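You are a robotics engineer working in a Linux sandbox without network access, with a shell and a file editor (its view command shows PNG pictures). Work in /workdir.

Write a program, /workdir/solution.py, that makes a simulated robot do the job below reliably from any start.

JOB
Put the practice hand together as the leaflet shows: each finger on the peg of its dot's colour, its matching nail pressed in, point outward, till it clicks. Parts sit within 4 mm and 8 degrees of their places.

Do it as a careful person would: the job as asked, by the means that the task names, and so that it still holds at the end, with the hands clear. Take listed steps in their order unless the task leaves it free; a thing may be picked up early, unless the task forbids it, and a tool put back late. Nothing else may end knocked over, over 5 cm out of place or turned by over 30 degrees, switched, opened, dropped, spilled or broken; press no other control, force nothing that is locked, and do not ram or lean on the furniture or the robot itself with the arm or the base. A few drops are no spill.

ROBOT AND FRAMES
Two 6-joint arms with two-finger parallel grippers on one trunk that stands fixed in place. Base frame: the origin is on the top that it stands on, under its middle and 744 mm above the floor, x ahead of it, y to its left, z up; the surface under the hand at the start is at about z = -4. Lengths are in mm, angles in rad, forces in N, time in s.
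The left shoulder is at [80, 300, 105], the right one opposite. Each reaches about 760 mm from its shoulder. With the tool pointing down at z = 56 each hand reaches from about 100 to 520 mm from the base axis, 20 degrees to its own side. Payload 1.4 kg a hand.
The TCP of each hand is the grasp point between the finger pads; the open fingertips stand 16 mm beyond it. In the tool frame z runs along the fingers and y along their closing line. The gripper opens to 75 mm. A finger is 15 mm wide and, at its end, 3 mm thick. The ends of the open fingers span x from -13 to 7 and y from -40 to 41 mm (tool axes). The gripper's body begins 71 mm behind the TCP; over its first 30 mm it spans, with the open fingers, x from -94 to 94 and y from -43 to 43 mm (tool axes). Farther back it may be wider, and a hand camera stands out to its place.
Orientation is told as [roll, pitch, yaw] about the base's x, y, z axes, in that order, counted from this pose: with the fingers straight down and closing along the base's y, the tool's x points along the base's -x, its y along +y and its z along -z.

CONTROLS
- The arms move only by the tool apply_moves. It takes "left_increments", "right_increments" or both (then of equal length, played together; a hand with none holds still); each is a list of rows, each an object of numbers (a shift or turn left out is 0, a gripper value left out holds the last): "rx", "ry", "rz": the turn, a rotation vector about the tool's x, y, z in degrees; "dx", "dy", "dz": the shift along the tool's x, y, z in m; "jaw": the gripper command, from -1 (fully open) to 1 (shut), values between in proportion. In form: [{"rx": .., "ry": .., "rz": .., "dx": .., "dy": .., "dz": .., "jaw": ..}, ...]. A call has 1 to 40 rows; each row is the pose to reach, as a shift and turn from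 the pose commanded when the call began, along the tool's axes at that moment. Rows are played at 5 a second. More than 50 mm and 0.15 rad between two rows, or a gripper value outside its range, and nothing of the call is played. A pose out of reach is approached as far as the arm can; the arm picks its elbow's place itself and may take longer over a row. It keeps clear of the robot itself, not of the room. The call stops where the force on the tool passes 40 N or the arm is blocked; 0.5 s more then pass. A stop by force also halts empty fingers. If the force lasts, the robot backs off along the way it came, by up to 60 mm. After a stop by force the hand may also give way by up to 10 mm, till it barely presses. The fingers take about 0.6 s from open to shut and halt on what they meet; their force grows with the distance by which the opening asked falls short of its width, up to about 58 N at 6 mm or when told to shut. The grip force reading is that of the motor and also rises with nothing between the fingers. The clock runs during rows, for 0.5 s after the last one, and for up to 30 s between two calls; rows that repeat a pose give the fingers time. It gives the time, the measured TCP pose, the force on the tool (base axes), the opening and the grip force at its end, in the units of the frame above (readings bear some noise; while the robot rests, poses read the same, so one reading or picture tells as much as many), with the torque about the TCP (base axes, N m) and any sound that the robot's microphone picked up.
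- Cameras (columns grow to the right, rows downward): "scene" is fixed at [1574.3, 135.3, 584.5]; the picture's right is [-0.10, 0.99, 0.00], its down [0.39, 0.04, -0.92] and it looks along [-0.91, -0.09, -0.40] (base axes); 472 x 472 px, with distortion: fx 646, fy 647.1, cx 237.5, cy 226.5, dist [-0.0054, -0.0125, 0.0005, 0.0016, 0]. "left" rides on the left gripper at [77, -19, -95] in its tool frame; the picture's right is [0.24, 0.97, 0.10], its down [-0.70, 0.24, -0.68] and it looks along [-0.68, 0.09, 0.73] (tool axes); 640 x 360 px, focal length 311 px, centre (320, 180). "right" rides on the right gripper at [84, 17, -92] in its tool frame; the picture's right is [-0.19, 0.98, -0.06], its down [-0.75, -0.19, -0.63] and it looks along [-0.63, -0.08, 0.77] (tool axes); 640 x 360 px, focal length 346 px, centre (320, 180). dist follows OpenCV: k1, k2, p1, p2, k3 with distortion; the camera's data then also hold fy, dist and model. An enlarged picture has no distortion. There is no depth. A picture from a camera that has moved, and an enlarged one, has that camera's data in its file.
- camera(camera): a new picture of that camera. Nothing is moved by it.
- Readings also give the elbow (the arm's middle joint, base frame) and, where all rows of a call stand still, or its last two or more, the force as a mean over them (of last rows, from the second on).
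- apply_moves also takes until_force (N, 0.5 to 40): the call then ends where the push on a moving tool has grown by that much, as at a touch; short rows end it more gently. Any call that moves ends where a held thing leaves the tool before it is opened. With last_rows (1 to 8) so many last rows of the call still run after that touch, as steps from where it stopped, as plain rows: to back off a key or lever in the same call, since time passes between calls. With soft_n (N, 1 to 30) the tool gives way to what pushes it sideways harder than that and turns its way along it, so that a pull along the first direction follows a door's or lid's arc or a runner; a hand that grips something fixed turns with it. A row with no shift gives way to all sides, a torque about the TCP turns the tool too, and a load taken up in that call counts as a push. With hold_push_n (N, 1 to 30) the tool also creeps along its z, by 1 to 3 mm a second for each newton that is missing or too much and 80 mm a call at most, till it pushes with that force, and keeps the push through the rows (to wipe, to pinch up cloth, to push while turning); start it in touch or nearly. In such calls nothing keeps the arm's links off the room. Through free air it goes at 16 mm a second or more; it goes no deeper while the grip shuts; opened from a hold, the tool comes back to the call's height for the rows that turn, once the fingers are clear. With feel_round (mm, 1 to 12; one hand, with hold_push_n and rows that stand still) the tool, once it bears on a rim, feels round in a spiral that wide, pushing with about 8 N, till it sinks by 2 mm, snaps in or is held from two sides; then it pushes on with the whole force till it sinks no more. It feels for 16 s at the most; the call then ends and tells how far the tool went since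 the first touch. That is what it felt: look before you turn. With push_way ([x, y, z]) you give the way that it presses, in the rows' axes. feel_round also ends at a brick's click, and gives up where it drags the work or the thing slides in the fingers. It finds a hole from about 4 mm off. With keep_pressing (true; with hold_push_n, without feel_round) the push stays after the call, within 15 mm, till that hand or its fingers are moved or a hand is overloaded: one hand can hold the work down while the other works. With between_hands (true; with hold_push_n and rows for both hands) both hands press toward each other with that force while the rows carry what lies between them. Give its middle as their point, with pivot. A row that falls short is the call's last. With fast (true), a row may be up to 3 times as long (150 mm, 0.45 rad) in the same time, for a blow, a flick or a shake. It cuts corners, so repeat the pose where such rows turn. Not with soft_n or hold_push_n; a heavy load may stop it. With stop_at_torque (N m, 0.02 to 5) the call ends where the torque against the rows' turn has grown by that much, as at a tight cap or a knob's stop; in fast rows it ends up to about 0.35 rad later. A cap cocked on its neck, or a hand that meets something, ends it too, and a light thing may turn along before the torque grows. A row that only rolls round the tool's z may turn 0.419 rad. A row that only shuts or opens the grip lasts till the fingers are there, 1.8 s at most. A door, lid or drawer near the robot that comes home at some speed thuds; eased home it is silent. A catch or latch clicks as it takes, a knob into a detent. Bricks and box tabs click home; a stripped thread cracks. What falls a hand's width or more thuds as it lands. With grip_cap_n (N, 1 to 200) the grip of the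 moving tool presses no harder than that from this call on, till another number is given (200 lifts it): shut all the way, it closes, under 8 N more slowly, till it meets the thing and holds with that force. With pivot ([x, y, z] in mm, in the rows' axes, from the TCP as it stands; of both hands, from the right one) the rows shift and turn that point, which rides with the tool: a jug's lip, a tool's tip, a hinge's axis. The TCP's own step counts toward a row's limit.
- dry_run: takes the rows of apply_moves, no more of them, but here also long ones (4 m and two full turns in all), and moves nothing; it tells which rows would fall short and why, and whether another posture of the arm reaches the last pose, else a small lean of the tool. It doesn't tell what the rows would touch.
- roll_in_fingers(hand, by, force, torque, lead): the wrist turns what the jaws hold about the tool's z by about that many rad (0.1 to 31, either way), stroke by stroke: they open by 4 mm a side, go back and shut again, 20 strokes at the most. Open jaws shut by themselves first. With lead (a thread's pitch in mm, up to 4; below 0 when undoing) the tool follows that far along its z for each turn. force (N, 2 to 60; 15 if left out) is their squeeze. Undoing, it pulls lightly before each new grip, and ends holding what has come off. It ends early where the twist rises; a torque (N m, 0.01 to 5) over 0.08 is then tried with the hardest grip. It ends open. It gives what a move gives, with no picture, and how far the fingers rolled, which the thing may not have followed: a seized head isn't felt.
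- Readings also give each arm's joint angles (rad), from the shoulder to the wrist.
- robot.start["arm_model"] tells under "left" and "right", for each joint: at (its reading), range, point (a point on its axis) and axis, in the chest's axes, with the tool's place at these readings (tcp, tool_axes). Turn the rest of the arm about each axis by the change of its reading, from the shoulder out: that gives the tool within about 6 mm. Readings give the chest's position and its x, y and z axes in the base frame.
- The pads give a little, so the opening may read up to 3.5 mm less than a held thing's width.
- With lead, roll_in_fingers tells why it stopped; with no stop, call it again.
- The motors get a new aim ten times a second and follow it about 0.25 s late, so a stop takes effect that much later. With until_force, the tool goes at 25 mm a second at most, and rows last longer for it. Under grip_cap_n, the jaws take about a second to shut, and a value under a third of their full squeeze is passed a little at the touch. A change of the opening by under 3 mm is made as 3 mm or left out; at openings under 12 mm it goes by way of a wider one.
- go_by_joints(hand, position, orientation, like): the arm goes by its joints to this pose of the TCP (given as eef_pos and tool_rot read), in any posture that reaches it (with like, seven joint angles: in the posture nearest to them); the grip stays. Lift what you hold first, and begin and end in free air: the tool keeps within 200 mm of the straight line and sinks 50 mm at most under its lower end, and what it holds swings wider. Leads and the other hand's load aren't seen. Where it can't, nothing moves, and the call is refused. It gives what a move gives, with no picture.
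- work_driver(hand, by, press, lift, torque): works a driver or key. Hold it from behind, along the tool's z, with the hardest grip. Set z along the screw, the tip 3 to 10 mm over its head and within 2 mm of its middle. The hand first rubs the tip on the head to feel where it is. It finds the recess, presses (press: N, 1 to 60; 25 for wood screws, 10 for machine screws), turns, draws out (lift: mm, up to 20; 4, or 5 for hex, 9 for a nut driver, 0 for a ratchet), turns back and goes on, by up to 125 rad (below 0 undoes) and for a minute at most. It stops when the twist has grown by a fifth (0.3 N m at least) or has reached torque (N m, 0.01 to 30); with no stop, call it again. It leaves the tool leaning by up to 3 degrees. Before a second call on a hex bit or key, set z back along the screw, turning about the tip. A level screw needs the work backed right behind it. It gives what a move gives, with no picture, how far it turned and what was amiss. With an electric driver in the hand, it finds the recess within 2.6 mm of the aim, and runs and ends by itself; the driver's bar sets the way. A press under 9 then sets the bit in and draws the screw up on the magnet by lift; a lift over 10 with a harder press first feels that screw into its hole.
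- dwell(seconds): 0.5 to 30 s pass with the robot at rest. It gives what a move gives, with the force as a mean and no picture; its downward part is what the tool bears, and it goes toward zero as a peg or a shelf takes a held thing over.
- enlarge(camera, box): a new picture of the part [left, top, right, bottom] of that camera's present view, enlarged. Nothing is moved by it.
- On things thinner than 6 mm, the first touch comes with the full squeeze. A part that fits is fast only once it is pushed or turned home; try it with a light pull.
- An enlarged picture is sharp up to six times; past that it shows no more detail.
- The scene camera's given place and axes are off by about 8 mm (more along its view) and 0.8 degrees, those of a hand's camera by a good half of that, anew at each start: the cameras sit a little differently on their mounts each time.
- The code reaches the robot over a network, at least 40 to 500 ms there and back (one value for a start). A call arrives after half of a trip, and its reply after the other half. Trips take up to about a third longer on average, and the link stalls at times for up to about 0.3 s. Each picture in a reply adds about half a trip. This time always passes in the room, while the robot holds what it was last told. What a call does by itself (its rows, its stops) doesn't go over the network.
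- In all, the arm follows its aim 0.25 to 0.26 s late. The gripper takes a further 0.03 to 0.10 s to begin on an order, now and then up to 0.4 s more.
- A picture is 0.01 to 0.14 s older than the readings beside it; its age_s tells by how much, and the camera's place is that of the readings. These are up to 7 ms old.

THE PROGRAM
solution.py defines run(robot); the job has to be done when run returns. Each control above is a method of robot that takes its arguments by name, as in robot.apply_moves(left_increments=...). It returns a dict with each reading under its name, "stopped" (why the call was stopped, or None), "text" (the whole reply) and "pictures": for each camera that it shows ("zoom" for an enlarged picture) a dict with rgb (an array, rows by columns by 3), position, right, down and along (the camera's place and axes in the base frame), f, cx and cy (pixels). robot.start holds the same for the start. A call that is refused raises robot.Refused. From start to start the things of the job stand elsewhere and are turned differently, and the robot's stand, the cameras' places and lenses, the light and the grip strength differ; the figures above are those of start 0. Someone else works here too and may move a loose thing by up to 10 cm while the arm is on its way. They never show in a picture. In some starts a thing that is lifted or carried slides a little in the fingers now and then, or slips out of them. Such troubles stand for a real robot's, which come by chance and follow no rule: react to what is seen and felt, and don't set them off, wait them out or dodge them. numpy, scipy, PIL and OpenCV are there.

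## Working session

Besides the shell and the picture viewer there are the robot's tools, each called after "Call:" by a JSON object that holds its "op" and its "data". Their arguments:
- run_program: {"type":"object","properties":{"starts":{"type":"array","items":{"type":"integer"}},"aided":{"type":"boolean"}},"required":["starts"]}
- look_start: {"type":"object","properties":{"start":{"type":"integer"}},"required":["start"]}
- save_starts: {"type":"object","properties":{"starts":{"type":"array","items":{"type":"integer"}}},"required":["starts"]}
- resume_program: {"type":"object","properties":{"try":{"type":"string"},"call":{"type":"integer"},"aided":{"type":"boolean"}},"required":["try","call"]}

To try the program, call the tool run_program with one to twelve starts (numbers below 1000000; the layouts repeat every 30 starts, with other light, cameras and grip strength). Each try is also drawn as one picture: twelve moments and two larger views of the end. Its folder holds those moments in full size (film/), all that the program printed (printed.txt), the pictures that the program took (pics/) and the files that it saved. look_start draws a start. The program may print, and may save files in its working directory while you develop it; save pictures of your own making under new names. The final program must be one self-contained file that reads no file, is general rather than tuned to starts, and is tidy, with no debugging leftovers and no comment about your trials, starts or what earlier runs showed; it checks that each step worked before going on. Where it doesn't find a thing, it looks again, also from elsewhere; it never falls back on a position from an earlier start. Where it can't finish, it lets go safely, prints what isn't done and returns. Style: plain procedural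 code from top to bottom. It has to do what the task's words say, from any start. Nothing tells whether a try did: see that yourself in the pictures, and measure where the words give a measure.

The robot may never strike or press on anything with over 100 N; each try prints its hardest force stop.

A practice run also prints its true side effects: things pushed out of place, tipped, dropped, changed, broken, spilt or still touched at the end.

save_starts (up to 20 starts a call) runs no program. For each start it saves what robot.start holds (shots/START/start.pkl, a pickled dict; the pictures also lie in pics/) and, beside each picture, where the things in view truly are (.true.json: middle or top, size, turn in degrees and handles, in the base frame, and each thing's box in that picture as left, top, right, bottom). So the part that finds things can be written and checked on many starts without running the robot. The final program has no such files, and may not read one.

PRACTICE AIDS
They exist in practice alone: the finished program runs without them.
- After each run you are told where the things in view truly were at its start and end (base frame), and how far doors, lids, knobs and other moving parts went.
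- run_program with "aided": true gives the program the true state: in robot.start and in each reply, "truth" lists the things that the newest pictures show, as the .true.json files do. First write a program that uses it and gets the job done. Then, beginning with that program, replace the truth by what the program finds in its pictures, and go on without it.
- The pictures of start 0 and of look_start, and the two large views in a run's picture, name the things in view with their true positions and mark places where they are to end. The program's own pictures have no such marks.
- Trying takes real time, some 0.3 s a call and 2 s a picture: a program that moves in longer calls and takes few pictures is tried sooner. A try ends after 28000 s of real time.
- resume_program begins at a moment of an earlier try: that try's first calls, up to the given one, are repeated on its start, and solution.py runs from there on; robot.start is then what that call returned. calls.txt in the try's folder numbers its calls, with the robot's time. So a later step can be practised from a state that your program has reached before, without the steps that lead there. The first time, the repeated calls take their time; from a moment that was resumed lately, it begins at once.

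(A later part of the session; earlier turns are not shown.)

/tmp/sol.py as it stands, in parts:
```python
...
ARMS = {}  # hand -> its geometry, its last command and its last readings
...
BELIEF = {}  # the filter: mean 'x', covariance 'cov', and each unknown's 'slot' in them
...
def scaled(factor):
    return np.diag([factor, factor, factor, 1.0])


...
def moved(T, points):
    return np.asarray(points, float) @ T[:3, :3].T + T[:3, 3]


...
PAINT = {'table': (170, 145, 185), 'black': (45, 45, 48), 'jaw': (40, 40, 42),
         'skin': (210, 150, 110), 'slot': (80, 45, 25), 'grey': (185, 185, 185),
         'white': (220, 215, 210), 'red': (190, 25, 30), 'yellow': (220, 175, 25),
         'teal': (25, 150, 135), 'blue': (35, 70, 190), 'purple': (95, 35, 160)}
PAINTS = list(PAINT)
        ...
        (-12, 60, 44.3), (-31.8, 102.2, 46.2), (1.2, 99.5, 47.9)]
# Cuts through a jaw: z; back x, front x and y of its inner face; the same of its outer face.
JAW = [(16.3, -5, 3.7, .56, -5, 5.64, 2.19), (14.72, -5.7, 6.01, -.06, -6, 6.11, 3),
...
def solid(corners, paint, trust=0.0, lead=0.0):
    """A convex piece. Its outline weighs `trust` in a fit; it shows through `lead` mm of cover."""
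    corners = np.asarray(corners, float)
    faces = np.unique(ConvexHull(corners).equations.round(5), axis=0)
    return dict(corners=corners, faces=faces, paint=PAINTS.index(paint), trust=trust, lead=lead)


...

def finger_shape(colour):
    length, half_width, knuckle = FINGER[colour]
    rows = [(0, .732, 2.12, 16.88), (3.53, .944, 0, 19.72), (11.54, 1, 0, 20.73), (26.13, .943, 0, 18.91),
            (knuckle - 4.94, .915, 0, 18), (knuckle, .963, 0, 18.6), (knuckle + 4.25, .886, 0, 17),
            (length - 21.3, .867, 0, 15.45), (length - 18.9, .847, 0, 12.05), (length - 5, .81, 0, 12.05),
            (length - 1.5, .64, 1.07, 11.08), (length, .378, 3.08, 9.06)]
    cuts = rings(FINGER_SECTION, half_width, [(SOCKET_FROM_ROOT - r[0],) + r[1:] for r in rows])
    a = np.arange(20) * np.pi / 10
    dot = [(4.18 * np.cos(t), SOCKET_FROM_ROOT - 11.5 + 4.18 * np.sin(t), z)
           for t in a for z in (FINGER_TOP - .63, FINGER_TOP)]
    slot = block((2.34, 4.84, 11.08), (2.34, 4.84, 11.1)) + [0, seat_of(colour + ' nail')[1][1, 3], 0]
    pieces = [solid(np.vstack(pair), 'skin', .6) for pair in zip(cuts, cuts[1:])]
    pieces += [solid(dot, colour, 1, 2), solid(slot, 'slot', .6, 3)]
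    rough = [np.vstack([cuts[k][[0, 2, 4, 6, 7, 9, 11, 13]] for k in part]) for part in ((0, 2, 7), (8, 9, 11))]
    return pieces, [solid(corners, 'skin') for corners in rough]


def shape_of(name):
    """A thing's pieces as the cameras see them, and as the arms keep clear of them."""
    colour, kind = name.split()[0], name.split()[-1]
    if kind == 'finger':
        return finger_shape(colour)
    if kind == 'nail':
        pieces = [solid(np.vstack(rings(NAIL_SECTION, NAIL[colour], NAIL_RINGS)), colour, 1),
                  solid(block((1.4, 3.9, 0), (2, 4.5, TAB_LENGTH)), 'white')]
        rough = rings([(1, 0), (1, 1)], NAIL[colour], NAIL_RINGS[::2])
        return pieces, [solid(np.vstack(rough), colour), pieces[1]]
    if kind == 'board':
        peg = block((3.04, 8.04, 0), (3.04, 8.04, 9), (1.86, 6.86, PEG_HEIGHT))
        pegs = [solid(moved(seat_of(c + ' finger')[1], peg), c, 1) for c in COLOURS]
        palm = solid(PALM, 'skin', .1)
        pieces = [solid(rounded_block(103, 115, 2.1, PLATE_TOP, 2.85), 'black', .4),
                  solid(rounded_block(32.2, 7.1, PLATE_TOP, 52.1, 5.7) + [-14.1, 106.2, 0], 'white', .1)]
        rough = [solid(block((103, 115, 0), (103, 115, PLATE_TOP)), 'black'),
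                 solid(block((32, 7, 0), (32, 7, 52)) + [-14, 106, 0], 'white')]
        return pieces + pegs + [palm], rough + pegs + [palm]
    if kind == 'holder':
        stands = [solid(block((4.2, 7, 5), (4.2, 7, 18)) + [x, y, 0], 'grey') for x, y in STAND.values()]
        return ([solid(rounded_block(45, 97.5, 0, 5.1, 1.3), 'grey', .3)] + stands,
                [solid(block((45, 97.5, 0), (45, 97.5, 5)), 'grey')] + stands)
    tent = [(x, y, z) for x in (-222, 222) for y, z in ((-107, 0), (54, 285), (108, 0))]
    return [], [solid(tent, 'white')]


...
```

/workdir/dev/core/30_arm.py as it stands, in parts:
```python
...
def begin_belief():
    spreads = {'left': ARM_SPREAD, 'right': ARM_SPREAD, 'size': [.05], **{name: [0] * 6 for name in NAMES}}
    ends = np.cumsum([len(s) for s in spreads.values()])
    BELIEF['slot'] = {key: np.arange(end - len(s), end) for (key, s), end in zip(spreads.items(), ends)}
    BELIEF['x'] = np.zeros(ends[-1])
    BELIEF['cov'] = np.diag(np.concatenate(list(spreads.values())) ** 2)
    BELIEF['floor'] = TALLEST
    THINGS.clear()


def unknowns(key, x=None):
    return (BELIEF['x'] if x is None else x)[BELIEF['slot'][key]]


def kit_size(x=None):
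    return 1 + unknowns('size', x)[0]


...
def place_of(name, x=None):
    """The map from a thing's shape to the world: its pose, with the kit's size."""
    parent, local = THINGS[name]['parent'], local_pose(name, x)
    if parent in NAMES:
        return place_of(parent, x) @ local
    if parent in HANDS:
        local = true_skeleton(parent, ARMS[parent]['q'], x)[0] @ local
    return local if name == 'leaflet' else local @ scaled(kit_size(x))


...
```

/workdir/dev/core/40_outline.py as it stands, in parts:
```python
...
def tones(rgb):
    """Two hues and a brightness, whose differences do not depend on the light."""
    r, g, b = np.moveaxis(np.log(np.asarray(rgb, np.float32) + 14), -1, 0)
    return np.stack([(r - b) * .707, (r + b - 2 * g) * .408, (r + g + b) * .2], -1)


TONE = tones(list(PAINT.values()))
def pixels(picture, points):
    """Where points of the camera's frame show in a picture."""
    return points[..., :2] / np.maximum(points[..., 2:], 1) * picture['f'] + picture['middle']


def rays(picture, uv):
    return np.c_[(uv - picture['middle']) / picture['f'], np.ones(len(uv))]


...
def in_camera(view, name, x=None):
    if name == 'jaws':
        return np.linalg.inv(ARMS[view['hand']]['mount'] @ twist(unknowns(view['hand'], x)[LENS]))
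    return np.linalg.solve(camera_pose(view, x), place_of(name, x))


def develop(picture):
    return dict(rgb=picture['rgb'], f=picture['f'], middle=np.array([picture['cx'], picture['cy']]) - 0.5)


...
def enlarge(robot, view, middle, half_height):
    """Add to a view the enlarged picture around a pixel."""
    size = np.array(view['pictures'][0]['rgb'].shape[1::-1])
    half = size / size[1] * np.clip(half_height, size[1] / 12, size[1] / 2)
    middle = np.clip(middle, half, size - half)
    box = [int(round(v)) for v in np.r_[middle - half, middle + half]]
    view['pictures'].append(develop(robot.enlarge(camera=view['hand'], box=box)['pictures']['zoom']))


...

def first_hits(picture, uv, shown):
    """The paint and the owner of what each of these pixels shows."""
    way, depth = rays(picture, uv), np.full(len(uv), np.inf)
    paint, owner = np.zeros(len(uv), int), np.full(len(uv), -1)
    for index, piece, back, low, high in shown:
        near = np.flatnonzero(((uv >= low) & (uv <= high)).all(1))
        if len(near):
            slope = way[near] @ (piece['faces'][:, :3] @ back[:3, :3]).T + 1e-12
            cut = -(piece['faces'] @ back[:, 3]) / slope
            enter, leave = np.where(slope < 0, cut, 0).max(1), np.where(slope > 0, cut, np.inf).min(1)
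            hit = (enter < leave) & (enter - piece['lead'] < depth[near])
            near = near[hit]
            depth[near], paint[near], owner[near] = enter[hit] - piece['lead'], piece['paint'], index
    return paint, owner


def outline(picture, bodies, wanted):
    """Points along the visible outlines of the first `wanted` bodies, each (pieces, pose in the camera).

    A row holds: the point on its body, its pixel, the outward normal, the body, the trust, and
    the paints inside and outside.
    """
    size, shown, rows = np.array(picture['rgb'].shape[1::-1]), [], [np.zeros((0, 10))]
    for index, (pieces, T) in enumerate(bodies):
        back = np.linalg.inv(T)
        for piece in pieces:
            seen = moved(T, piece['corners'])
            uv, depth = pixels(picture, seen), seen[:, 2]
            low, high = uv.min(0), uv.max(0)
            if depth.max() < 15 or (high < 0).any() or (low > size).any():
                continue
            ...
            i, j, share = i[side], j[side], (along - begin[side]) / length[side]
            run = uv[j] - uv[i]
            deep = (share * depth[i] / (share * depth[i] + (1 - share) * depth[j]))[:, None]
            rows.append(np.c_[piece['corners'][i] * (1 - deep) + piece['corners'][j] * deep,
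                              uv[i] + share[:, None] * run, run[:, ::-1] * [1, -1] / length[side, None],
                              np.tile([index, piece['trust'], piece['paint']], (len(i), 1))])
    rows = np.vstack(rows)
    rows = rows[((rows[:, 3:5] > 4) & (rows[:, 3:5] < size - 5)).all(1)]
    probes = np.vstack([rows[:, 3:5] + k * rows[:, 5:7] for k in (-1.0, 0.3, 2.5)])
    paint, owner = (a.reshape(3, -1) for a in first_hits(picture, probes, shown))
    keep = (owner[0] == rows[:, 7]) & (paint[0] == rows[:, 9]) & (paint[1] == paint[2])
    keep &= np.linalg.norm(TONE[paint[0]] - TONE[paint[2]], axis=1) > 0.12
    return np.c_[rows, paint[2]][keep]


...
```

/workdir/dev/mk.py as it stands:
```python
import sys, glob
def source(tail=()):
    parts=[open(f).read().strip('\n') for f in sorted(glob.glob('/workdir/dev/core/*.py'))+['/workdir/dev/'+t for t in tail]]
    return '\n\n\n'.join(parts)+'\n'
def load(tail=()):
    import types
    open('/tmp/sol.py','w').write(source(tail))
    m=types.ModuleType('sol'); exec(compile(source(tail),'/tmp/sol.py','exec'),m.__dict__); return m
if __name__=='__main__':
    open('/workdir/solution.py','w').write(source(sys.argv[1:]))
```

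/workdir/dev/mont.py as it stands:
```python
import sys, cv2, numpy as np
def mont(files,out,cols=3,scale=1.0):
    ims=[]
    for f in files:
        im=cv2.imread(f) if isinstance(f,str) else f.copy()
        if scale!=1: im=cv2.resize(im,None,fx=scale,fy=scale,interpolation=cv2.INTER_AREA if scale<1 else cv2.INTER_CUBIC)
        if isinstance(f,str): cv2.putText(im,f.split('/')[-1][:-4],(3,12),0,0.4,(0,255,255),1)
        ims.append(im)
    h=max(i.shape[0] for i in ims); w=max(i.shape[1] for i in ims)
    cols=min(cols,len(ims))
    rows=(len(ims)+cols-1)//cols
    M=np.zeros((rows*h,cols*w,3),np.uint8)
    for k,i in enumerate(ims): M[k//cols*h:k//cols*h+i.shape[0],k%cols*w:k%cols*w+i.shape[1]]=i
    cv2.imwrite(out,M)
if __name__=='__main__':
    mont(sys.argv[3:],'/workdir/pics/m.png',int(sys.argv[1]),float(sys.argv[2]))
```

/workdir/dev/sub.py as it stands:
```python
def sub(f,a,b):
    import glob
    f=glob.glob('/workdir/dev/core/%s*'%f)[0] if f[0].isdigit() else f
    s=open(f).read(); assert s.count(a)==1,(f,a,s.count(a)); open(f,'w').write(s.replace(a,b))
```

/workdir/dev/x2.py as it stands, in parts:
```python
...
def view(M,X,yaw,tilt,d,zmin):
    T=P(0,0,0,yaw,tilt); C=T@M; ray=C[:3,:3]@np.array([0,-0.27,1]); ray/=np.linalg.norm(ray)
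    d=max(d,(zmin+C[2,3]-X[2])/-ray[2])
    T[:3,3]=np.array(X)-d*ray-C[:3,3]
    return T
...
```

Call:
{"op": "run_program", "data": {"starts": [0,12,28,9], "aided": true}}

```text
start 0: the program ran to its end; ended at 113 s after 94 calls; force stops 0; side effects: none; picture: runs/012_start0/film.png
truly, at the start (base frame, mm): practice hand board middle [409.0, 93.0, 21.0], turned 30.0 degrees; practice thumb middle [602.0, -81.0, 5.0], turned 118.0 degrees; practice index finger middle [396.0, -149.0, 5.0], turned 17.0 degrees; practice middle finger middle [763.0, -98.0, 5.0], turned 114.0 degrees; practice ring finger middle [588.0, -211.0, 5.0], turned -71.0 degrees; practice little finger middle [715.0, -202.0, 5.0], turned 18.0 degrees; red false nail middle [174.0, -19.0, 13.0], turned 173.0 degrees; yellow false nail middle [165.0, -87.0, 13.0], turned 173.0 degrees; teal false nail middle [182.0, 48.0, 13.0], turned 173.0 degrees; blue false nail middle [126.0, -48.0, 13.0], turned 173.0 degrees; purple false nail middle [134.0, 20.0, 13.0], turned 173.0 degrees; leaflet middle [444.0, -374.0, 123.0], turned 175.0 degrees; nail holder middle [151.0, -21.0, 4.0], turned 173.0 degrees
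truly, at the end (base frame, mm): practice hand board middle [409.0, 93.0, 21.0], turned 30.0 degrees; practice thumb middle [602.0, -81.0, 5.0], turned 118.0 degrees; practice index finger middle [396.0, -149.0, 5.0], turned 17.0 degrees; practice middle finger middle [763.0, -98.0, 5.0], turned 114.0 degrees; practice ring finger middle [588.0, -211.0, 5.0], turned -71.0 degrees; practice little finger middle [715.0, -202.0, 5.0], turned 18.0 degrees; red false nail middle [174.0, -19.0, 13.0], turned 173.0 degrees; yellow false nail middle [165.0, -87.0, 13.0], turned 173.0 degrees; teal false nail middle [182.0, 48.0, 13.0], turned 173.0 degrees; blue false nail middle [126.0, -48.0, 13.0], turned 173.0 degrees; purple false nail middle [134.0, 20.0, 13.0], turned 173.0 degrees; leaflet middle [444.0, -374.0, 123.0], turned 175.0 degrees
left 340 20 [-1.23 -0.12  1.11  1.7   0.67 -1.98] [ 0.005 -0.002 -0.007 -0.001 -0.004  0.004] [280. 118. 476.] (360, 640, 3) 621.2 15
left 300 300 [ 0.32 -0.32  1.28  1.7  -0.51  1.98] [ 0.002 -0.004 -0.    -0.001 -0.005 -0.003] [336. 254. 462.] (360, 640, 3) 621.2 24
left 600 100 [-0.87  0.32  0.58  1.7   0.88 -1.98] [-0.002 -0.022  0.023 -0.011  0.001 -0.005] [377. 133. 512.] (360, 640, 3) 621.2 33
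left 110 90 [-0.81 -0.32  1.34  1.7  -0.66  1.98] [-0.003  0.    -0.008  0.004  0.01   0.002] [134.  32. 460.] (360, 640, 3) 621.2 42
right 340 20 [ 0.43 -0.19  1.11  1.7   0.51 -1.98] [-0.004  0.004 -0.015  0.004 -0.005  0.008] [247. -69. 483.] (360, 640, 3) 691.3 49
right 300 300 [ 0.65 -0.32  1.36  1.7  -0.7   1.98] [-0.002  0.006 -0.018 -0.006  0.002  0.01 ] [ 312. -284.  459.] (360, 640, 3) 691.3 57
right 600 100 [ 0.12  0.18  0.58  1.7   0.49 -1.98] [ 0.003 -0.017  0.016 -0.012 -0.002 -0.001] [ 382. -126.  525.] (360, 640, 3) 691.3 66
right 110 90 [ 1.7  -0.32  1.29  1.7  -0.52  1.98] [-0.003 -0.003 -0.003 -0.     0.004  0.001] [175. -73. 453.] (360, 640, 3) 691.3 76

start 12: the program ran to its end; ended at 114 s after 90 calls; force stops 0; side effects: none; picture: runs/012_start12/film.png
truly, at the start (base frame, mm): practice hand board middle [254.0, -229.0, 25.0], turned -176.0 degrees; practice thumb middle [293.0, -66.0, 9.0], turned 92.0 degrees; practice index finger middle [237.0, 105.0, 9.0], turned 52.0 degrees; practice middle finger middle [459.0, 43.0, 9.0], turned 80.0 degrees; practice ring finger middle [413.0, -149.0, 9.0], turned -179.0 degrees; practice little finger middle [308.0, 4.0, 9.0], turned -113.0 degrees; red false nail middle [241.0, -453.0, 17.0], turned -94.0 degrees; yellow false nail middle [313.0, -458.0, 17.0], turned -94.0 degrees; teal false nail middle [169.0, -448.0, 17.0], turned -94.0 degrees; blue false nail middle [274.0, -502.0, 17.0], turned -94.0 degrees; purple false nail middle [202.0, -497.0, 17.0], turned -94.0 degrees; nail holder middle [244.0, -477.0, 8.0], turned -94.0 degrees
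truly, at the end (base frame, mm): practice hand board middle [254.0, -229.0, 25.0], turned -176.0 degrees; practice thumb middle [293.0, -66.0, 9.0], turned 92.0 degrees; practice index finger middle [237.0, 105.0, 9.0], turned 52.0 degrees; practice middle finger middle [459.0, 43.0, 9.0], turned 80.0 degrees; practice ring finger middle [413.0, -149.0, 9.0], turned -179.0 degrees; practice little finger middle [308.0, 4.0, 9.0], turned -113.0 degrees; red false nail middle [241.0, -453.0, 17.0], turned -94.0 degrees; yellow false nail middle [313.0, -458.0, 17.0], turned -94.0 degrees; blue false nail middle [274.0, -502.0, 17.0], turned -94.0 degrees; leaflet middle [578.0, -234.0, 139.0], turned -91.0 degrees; nail holder middle [244.0, -477.0, 8.0], turned -94.0 degrees
left 340 20 [-0.41 -0.15  1.04  1.7  -0.46  1.98] [ 0.001 -0.004 -0.002 -0.003  0.006 -0.004] [260.  60. 474.] (360, 640, 3) 676.4 16
left 300 300 [ 0.34 -0.32  1.23  1.7  -0.38  1.98] [-0.003 -0.004  0.002 -0.006  0.004  0.006] [335. 252. 447.] (360, 640, 3) 676.4 20
left 600 100 [-0.9   0.24  0.77  1.7   0.87 -1.98] [-0.003 -0.007  0.001  0.004  0.011  0.007] [387. 116. 485.] (360, 640, 3) 676.4 30
left 110 90 [-0.87 -0.32  1.26  1.7  -0.44  1.98] [ 0.003 -0.003 -0.002  0.004 -0.002 -0.007] [107.  27. 447.] (360, 640, 3) 676.4 39
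right 340 20 [ 0.46 -0.11  0.97  1.7   0.44 -1.98] [-0.003  0.001 -0.001 -0.002 -0.003  0.006] [260. -57. 474.] (360, 640, 3) 581.0 46
right 300 300 [ 0.44 -0.32  1.33  1.7  -0.63  1.98] [ 0.002  0.004 -0.01   0.002  0.007 -0.004] [ 314. -333.  442.] (360, 640, 3) 581.0 55
right 600 100 [ 0.07  0.26  0.45  1.7   0.5  -1.98] [ 0.001  0.004 -0.013  0.005 -0.002  0.003] [ 409. -145.  517.] (360, 640, 3) 581.0 64
right 110 90 [ 1.73 -0.32  1.3   1.7  -0.58  1.98] [-0.006 -0.007 -0.001  0.     0.007  0.   ] [164. -67. 440.] (360, 640, 3) 581.0 74

start 28: the program ran to its end; ended at 86 s after 88 calls; force stops 0; side effects: none; picture: runs/012_start28/film.png
truly, at the start (base frame, mm): practice hand board middle [257.0, 69.0, 19.0], turned 141.0 degrees; practice thumb middle [573.0, 268.0, 3.0], turned 176.0 degrees; practice index finger middle [491.0, 124.0, 3.0], turned -63.0 degrees; practice middle finger middle [392.0, 342.0, 3.0], turned -86.0 degrees; practice ring finger middle [416.0, 184.0, 3.0], turned 125.0 degrees; practice little finger middle [136.0, 203.0, 3.0], turned -141.0 degrees; leaflet middle [492.0, -115.0, 116.0], turned -131.0 degrees; nail holder middle [162.0, -123.0, 2.0], turned -137.0 degrees
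truly, at the end (base frame, mm): practice hand board middle [257.0, 69.0, 19.0], turned 141.0 degrees; practice thumb middle [573.0, 268.0, 3.0], turned 176.0 degrees; practice index finger middle [491.0, 124.0, 3.0], turned -63.0 degrees; practice middle finger middle [392.0, 342.0, 3.0], turned -86.0 degrees; practice ring finger middle [416.0, 184.0, 3.0], turned 125.0 degrees; practice little finger middle [136.0, 203.0, 3.0], turned -141.0 degrees; red false nail middle [177.0, -104.0, 11.0], turned -137.0 degrees; yellow false nail middle [226.0, -157.0, 11.0], turned -137.0 degrees; teal false nail middle [127.0, -50.0, 11.0], turned -137.0 degrees; blue false nail middle [167.0, -163.0, 11.0], turned -137.0 degrees; purple false nail middle [117.0, -109.0, 11.0], turned -137.0 degrees; leaflet middle [492.0, -115.0, 116.0], turned -131.0 degrees
left 340 20 [-0.44 -0.05  0.95  1.7  -0.55  1.98] [ 0.    -0.005  0.001 -0.005  0.009 -0.001] [271.  49. 495.] (360, 640, 3) 612.7 14
left 300 300 [ 0.29 -0.32  1.26  1.7  -0.45  1.98] [-0.009  0.002 -0.006  0.002  0.001 -0.005] [328. 236. 460.] (360, 640, 3) 612.7 18
left 600 100 [-0.11  0.2   0.57  1.61 -0.53  1.98] [ 0.004 -0.006  0.006  0.003  0.005  0.003] [393. 126. 531.] (360, 640, 3) 612.7 22
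left 110 90 [-0.88 -0.32  1.29  1.7  -0.54  1.98] [ 0.008  0.005 -0.002 -0.001  0.003 -0.001] [109.  29. 460.] (360, 640, 3) 612.7 26
right 340 20 [ 0.42 -0.13  1.02  1.7   0.45 -1.98] [-0.001 -0.    -0.005 -0.    -0.008  0.001] [271. -63. 482.] (360, 640, 3) 563.8 33
right 300 300 [ 0.65 -0.32  1.36  1.7  -0.7   1.98] [ 0.002  0.     0.003 -0.008 -0.004 -0.   ] [ 310. -288.  450.] (360, 640, 3) 563.8 41
right 600 100 [ 0.06  0.22  0.51  1.7   0.49 -1.98] [-0.003 -0.01   0.01  -0.004  0.002  0.001] [ 409. -150.  525.] (360, 640, 3) 563.8 50
right 110 90 [ 1.73 -0.32  1.3   1.7  -0.57  1.98] [-0.004 -0.003  0.002 -0.001  0.004  0.   ] [172. -74. 448.] (360, 640, 3) 563.8 60

start 9: the program ran to its end; ended at 130 s after 89 calls; force stops 0; side effects: none; picture: runs/012_start9/film.png
truly, at the start (base frame, mm): practice hand board middle [315.0, -22.0, 24.0], turned -5.0 degrees; practice thumb middle [68.0, 86.0, 7.0], turned 168.0 degrees; practice index finger middle [344.0, 202.0, 7.0], turned 157.0 degrees; practice middle finger middle [97.0, -10.0, 7.0], turned -27.0 degrees; practice ring finger middle [247.0, 265.0, 7.0], turned -150.0 degrees; practice little finger middle [427.0, 303.0, 7.0], turned -43.0 degrees; red false nail middle [310.0, -235.0, 16.0], turned -71.0 degrees; yellow false nail middle [382.0, -211.0, 16.0], turned -71.0 degrees; teal false nail middle [238.0, -260.0, 16.0], turned -71.0 degrees; blue false nail middle [362.0, -270.0, 16.0], turned -71.0 degrees; purple false nail middle [290.0, -294.0, 16.0], turned -71.0 degrees; nail holder middle [323.0, -257.0, 7.0], turned -71.0 degrees; leaflet middle [584.0, -56.0, 140.0], turned -92.0 degrees
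truly, at the end (base frame, mm): practice hand board middle [315.0, -22.0, 24.0], turned -5.0 degrees; practice thumb middle [68.0, 86.0, 7.0], turned 168.0 degrees; practice index finger middle [344.0, 202.0, 7.0], turned 157.0 degrees; practice middle finger middle [97.0, -10.0, 7.0], turned -27.0 degrees; practice ring finger middle [247.0, 265.0, 7.0], turned -150.0 degrees; practice little finger middle [427.0, 303.0, 7.0], turned -43.0 degrees; red false nail middle [310.0, -235.0, 16.0], turned -71.0 degrees; yellow false nail middle [382.0, -211.0, 16.0], turned -71.0 degrees; teal false nail middle [238.0, -260.0, 16.0], turned -71.0 degrees; blue false nail middle [362.0, -270.0, 16.0], turned -71.0 degrees; purple false nail middle [290.0, -294.0, 16.0], turned -71.0 degrees; nail holder middle [323.0, -257.0, 7.0], turned -71.0 degrees
left 340 20 [-0.45 -0.13  1.06  1.7  -0.55  1.98] [ 0.002 -0.004  0.002 -0.01   0.006  0.001] [260.  59. 470.] (360, 640, 3) 609.2 19
left 300 300 [ 0.32 -0.32  1.28  1.7  -0.5   1.98] [-0.003  0.011 -0.011  0.007 -0.007 -0.01 ] [333. 250. 443.] (360, 640, 3) 609.2 25
left 600 100 [-0.85  0.35  0.57  1.7   0.88 -1.98] [ 0.007 -0.001 -0.005 -0.007 -0.011 -0.006] [404. 119. 488.] (360, 640, 3) 609.2 36
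left 110 90 [-0.79 -0.32  1.33  1.7  -0.63  1.98] [-0.002 -0.001 -0.007  0.004  0.001 -0.005] [131.  37. 446.] (360, 640, 3) 609.2 47
right 340 20 [ 0.45 -0.07  0.95  1.7   0.52 -1.98] [-0.001 -0.    -0.003 -0.001 -0.007  0.007] [270. -52. 485.] (360, 640, 3) 692.8 56
right 300 300 [-0.28 -0.32  1.26  1.7   0.44 -1.98] [-0.006  0.009 -0.004  0.001  0.005  0.006] [ 332. -244.  447.] (360, 640, 3) 692.8 62
right 600 100 [ 0.09  0.29  0.42  1.7   0.55 -1.98] [ 0.005 -0.013  0.027 -0.016 -0.006 -0.004] [ 412. -135.  524.] (360, 640, 3) 692.8 68
right 110 90 [ 1.68 -0.32  1.31  1.7  -0.62  1.98] [-0.004 -0.001  0.001 -0.     0.004  0.001] [180. -76. 446.] (360, 640, 3) 692.8 80
```

```bash
cd /workdir && cat > dev/t.py <<'EOF'
import pickle
from mont import mont
ims=[]
for st in (0,28):
    B,L=pickle.load(open(f'runs/012_start{st}/log.pkl','rb'))
    ims+=[v['pictures'][0]['rgb'][...,::-1] for v in L]
mont(ims,'pics/m.png',4,0.7)
EOF
python3 dev/t.py
```

```text
(no output)
```

View /workdir/pics/m.png

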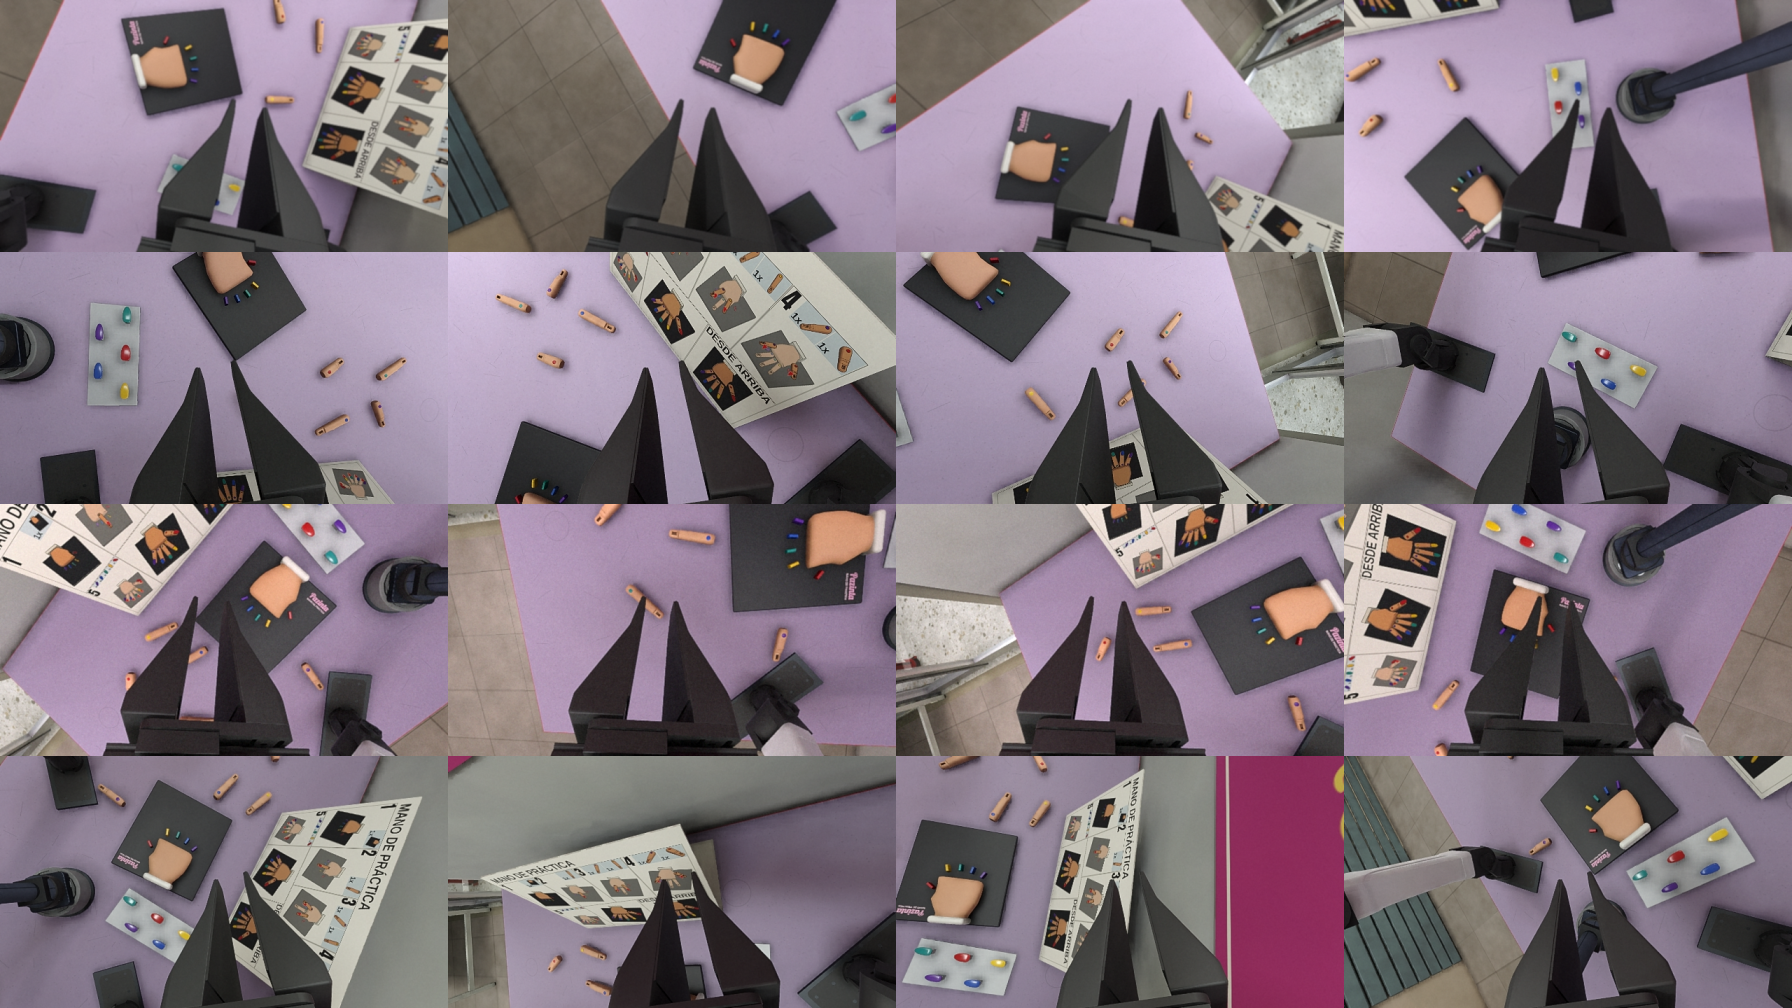

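```bash
cd /workdir && cat > /tmp/e.py <<'EOF'
import sys; sys.path.insert(0,'/workdir/dev')
from sub import sub
sub('40','''def first_hits(picture, uv, shown):
    """The paint and the owner of what each of these pixels shows."""
    way, depth = rays(picture, uv), np.full(len(uv), np.inf)
    paint, owner = np.zeros(len(uv), int), np.full(len(uv), -1)
    for index, piece, back, low, high in shown:
        near = np.flatnonzero(((uv >= low) & (uv <= high)).all(1))
''','''def pieces_shown(picture, bodies):
    """The pieces of bodies, each (pieces, pose in the camera), that lie in a picture's field."""
    shown = []
    for index, (pieces, T) in enumerate(bodies):
        back = np.linalg.inv(T)
        for piece in pieces:
            seen = moved(T, piece['corners'])
            uv = pixels(picture, seen)
            if seen[:, 2].max() > 15 and (uv.max(0) > 0).all() and (uv.min(0) < picture['size']).all():
                shown.append((index, piece, back, uv, seen[:, 2]))
    return shown


def first_hits(picture, uv, shown):
    """The paint, the owner and the depth of what each of these pixels shows."""
    way, depth = rays(picture, uv), np.full(len(uv), np.inf)
    paint, owner = np.zeros(len(uv), int), np.full(len(uv), -1)
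    for index, piece, back, corners, _ in shown:
        near = np.flatnonzero(((uv >= corners.min(0)) & (uv <= corners.max(0))).all(1))
''')
sub('40','''    return paint, owner
''','''    return paint, owner, depth
''')
s=open('/workdir/dev/core/40_outline.py').read()
a=s.index("    size, shown, rows = np.array"); b=s.index("    probes = np.vstack")
sub('40',s[a:b],'''    shown, rows = pieces_shown(picture, bodies), [np.zeros((0, 10))]
    for index, piece, _, uv, depth in shown:
        if index >= wanted or piece['trust'] == 0:
            continue
        i = cv2.convexHull(uv.astype(np.float32), returnPoints=False)[:, 0]
        j = np.roll(i, -1)
        length = np.linalg.norm(uv[j] - uv[i], axis=1) * (np.minimum(depth[i], depth[j]) > 10)
        begin = np.r_[0, np.cumsum(length)]
        step = np.clip(begin[-1] / 20, 2, 6)
        along = np.arange(step / 2, begin[-1], step)
        side = np.searchsorted(begin, along, side='right') - 1
        i, j, share = i[side], j[side], (along - begin[side]) / length[side]
        run = uv[j] - uv[i]
        deep = (share * depth[i] / (share * depth[i] + (1 - share) * depth[j]))[:, None]
        rows.append(np.c_[piece['corners'][i] * (1 - deep) + piece['corners'][j] * deep,
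                          uv[i] + share[:, None] * run, run[:, ::-1] * [1, -1] / length[side, None],
                          np.tile([index, piece['trust'], piece['paint']], (len(i), 1))])
    rows = np.vstack(rows)
    rows = rows[((rows[:, 3:5] > 4) & (rows[:, 3:5] < picture['size'] - 5)).all(1)]
''')
sub('40',"paint, owner = (a.reshape","paint, owner, _ = (a.reshape")
sub('40',"""middle=np.array([picture['cx'], picture['cy']]) - 0.5)""","""middle=np.array([picture['cx'], picture['cy']]) - 0.5,
                size=np.array(picture['rgb'].shape[1::-1]))""")
sub('40',"size = np.array(view['pictures'][0]['rgb'].shape[1::-1])","size = view['pictures'][0]['size']")
sub('20','''    tent = [(x, y, z) for x in (-222, 222) for y, z in ((-107, 0), (54, 285), (108, 0))]
    return [], [solid(tent, 'white')]
''','''    tent = np.array([(x, y, z) for x in (-210, 210) for y, z in ((-99, 0), (54, 265), (96, 0))])
    panels = [solid([on_leaflet(x, z) - (0, d, 0) for x, z in corners for d in (0, .1)], paint, .1, 2)
              for paint, corners in PANELS]
    return [solid(tent, 'white', .05)] + panels, [solid(tent * [1.04, 1.08, 1.05], 'white')]
''')
sub('20','''def finger_shape''','''def on_leaflet(x, z):
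    return np.array([x, z * np.tan(np.pi / 6) - 99, z])


def finger_shape''')
sub('20','''# Cuts through a jaw''','''STEP_PANEL = np.array([(-174, 200), (-105, 190), (-125, 134), (-196, 146)])
PANELS = [('black', [(80, 16), (172, 16), (172, 105), (80, 105)]), ('black', STEP_PANEL),
          ('black', [(-58.6, 109), (38.4, 95.5), (9.4, 17), (-89.6, 36)])]  # x, z on the leaflet's face
PANELS += [('dim', STEP_PANEL + shift) for shift in ((100, 0), (201, 0), (302, 0), (-5, -113))]
# Cuts through a jaw''')
sub('20',"'white': (220, 215, 210),","'dim': (125, 122, 122), 'white': (220, 215, 210),")
sub('30',"'size': [.05]","'size': [.05, .05]")
sub('30',"    return local if name == 'leaflet' else local @ scaled(kit_size(x))","    return local @ scaled(1 + unknowns('size', x)[int(name == 'leaflet')])")
EOF
python3 /tmp/e.py
cat > dev/core/45_search.py <<'EOF'
# ---------------------------------------------------------------- finding things by their colours

def sharpen(view):
    """Join a view's enlarged pictures into one large picture with the colours of the whole."""
    whole = view['pictures'][0]
    large = dict(f=3 * whole['f'], middle=3 * whole['middle'] + 1, size=3 * whole['size'])
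    rgb = cv2.resize(whole['rgb'], None, fx=3, fy=3)
    large['rgb'] = rgb.copy()
    for tile in view['pictures'][1:]:
        zoom = large['f'] / tile['f']
        paste = np.c_[zoom * np.eye(2), large['middle'] - zoom * tile['middle']]
        part, cover = (cv2.warpAffine(image, paste, rgb.shape[1::-1])
                       for image in (tile['rgb'], np.full(tile['rgb'].shape[:2], 255, np.uint8)))
        part, inside = part[cover == 255], cover == 255
        large['rgb'][inside] = np.minimum(part * np.median((rgb[inside] + 1.0) / (part + 1.0), axis=0), 255)
    view['pictures'] = [large]
    return view


def paints_seen(view):
    """The paint that each pixel is most like, in the light that the table shows. The gripper hides some."""
    picture = view['pictures'][0]
    tone = tones(cv2.GaussianBlur(picture['rgb'], (0, 0), 1.0))
    some, table = tone[::8, ::8].reshape(-1, 3), TONE[0]
    for _ in range(4):
        table = np.average(some, 0, np.exp(-(((some - table) / [.1, .07, .3]) ** 2).sum(1)) + 1e-9)
    tone += (TONE[0] - table) * np.float32([.5, .3, 1])
    paints = np.argmax(tone @ TONE.T - (TONE ** 2).sum(1) / 2, axis=2).astype(np.uint8)
    for *_, uv, _ in pieces_shown(picture, [(view['jaws'], in_camera(view, 'jaws'))]):
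        cv2.fillConvexPoly(paints, cv2.convexHull(uv.astype(np.int32)), len(PAINTS))
    return paints
EOF
cat > dev/t.py <<'EOF'
import mk,pickle,time,numpy as np,sys,cv2
S=mk.load(); globals().update({k:v for k,v in S.__dict__.items() if k[0]!='_'})
from mont import mont
ims=[]
for st,k in ((0,0),(0,4),(28,2),(12,0),(9,0),(28,4)):
    B,L=pickle.load(open(f'runs/012_start{st}/log.pkl','rb')); a,b=pickle.loads(B); ARMS.update(a); BELIEF.update(b)
    v=L[k]
    for p in v['pictures']: p['size']=np.array([640,360])
    t=time.time(); sharpen(v); P=paints_seen(v); print(time.time()-t)
    ims+=[v['pictures'][0]['rgb'][...,::-1],np.array(list(PAINT.values())+[(0,255,0)],np.uint8)[P][...,::-1]]
mont(ims[:6],'pics/m.png',2,0.5)
EOF
python3 dev/t.py
```

```text
0.6895825862884521
0.4487040042877197
0.4638948440551758
0.42176127433776855
0.5863218307495117
0.46332693099975586
```

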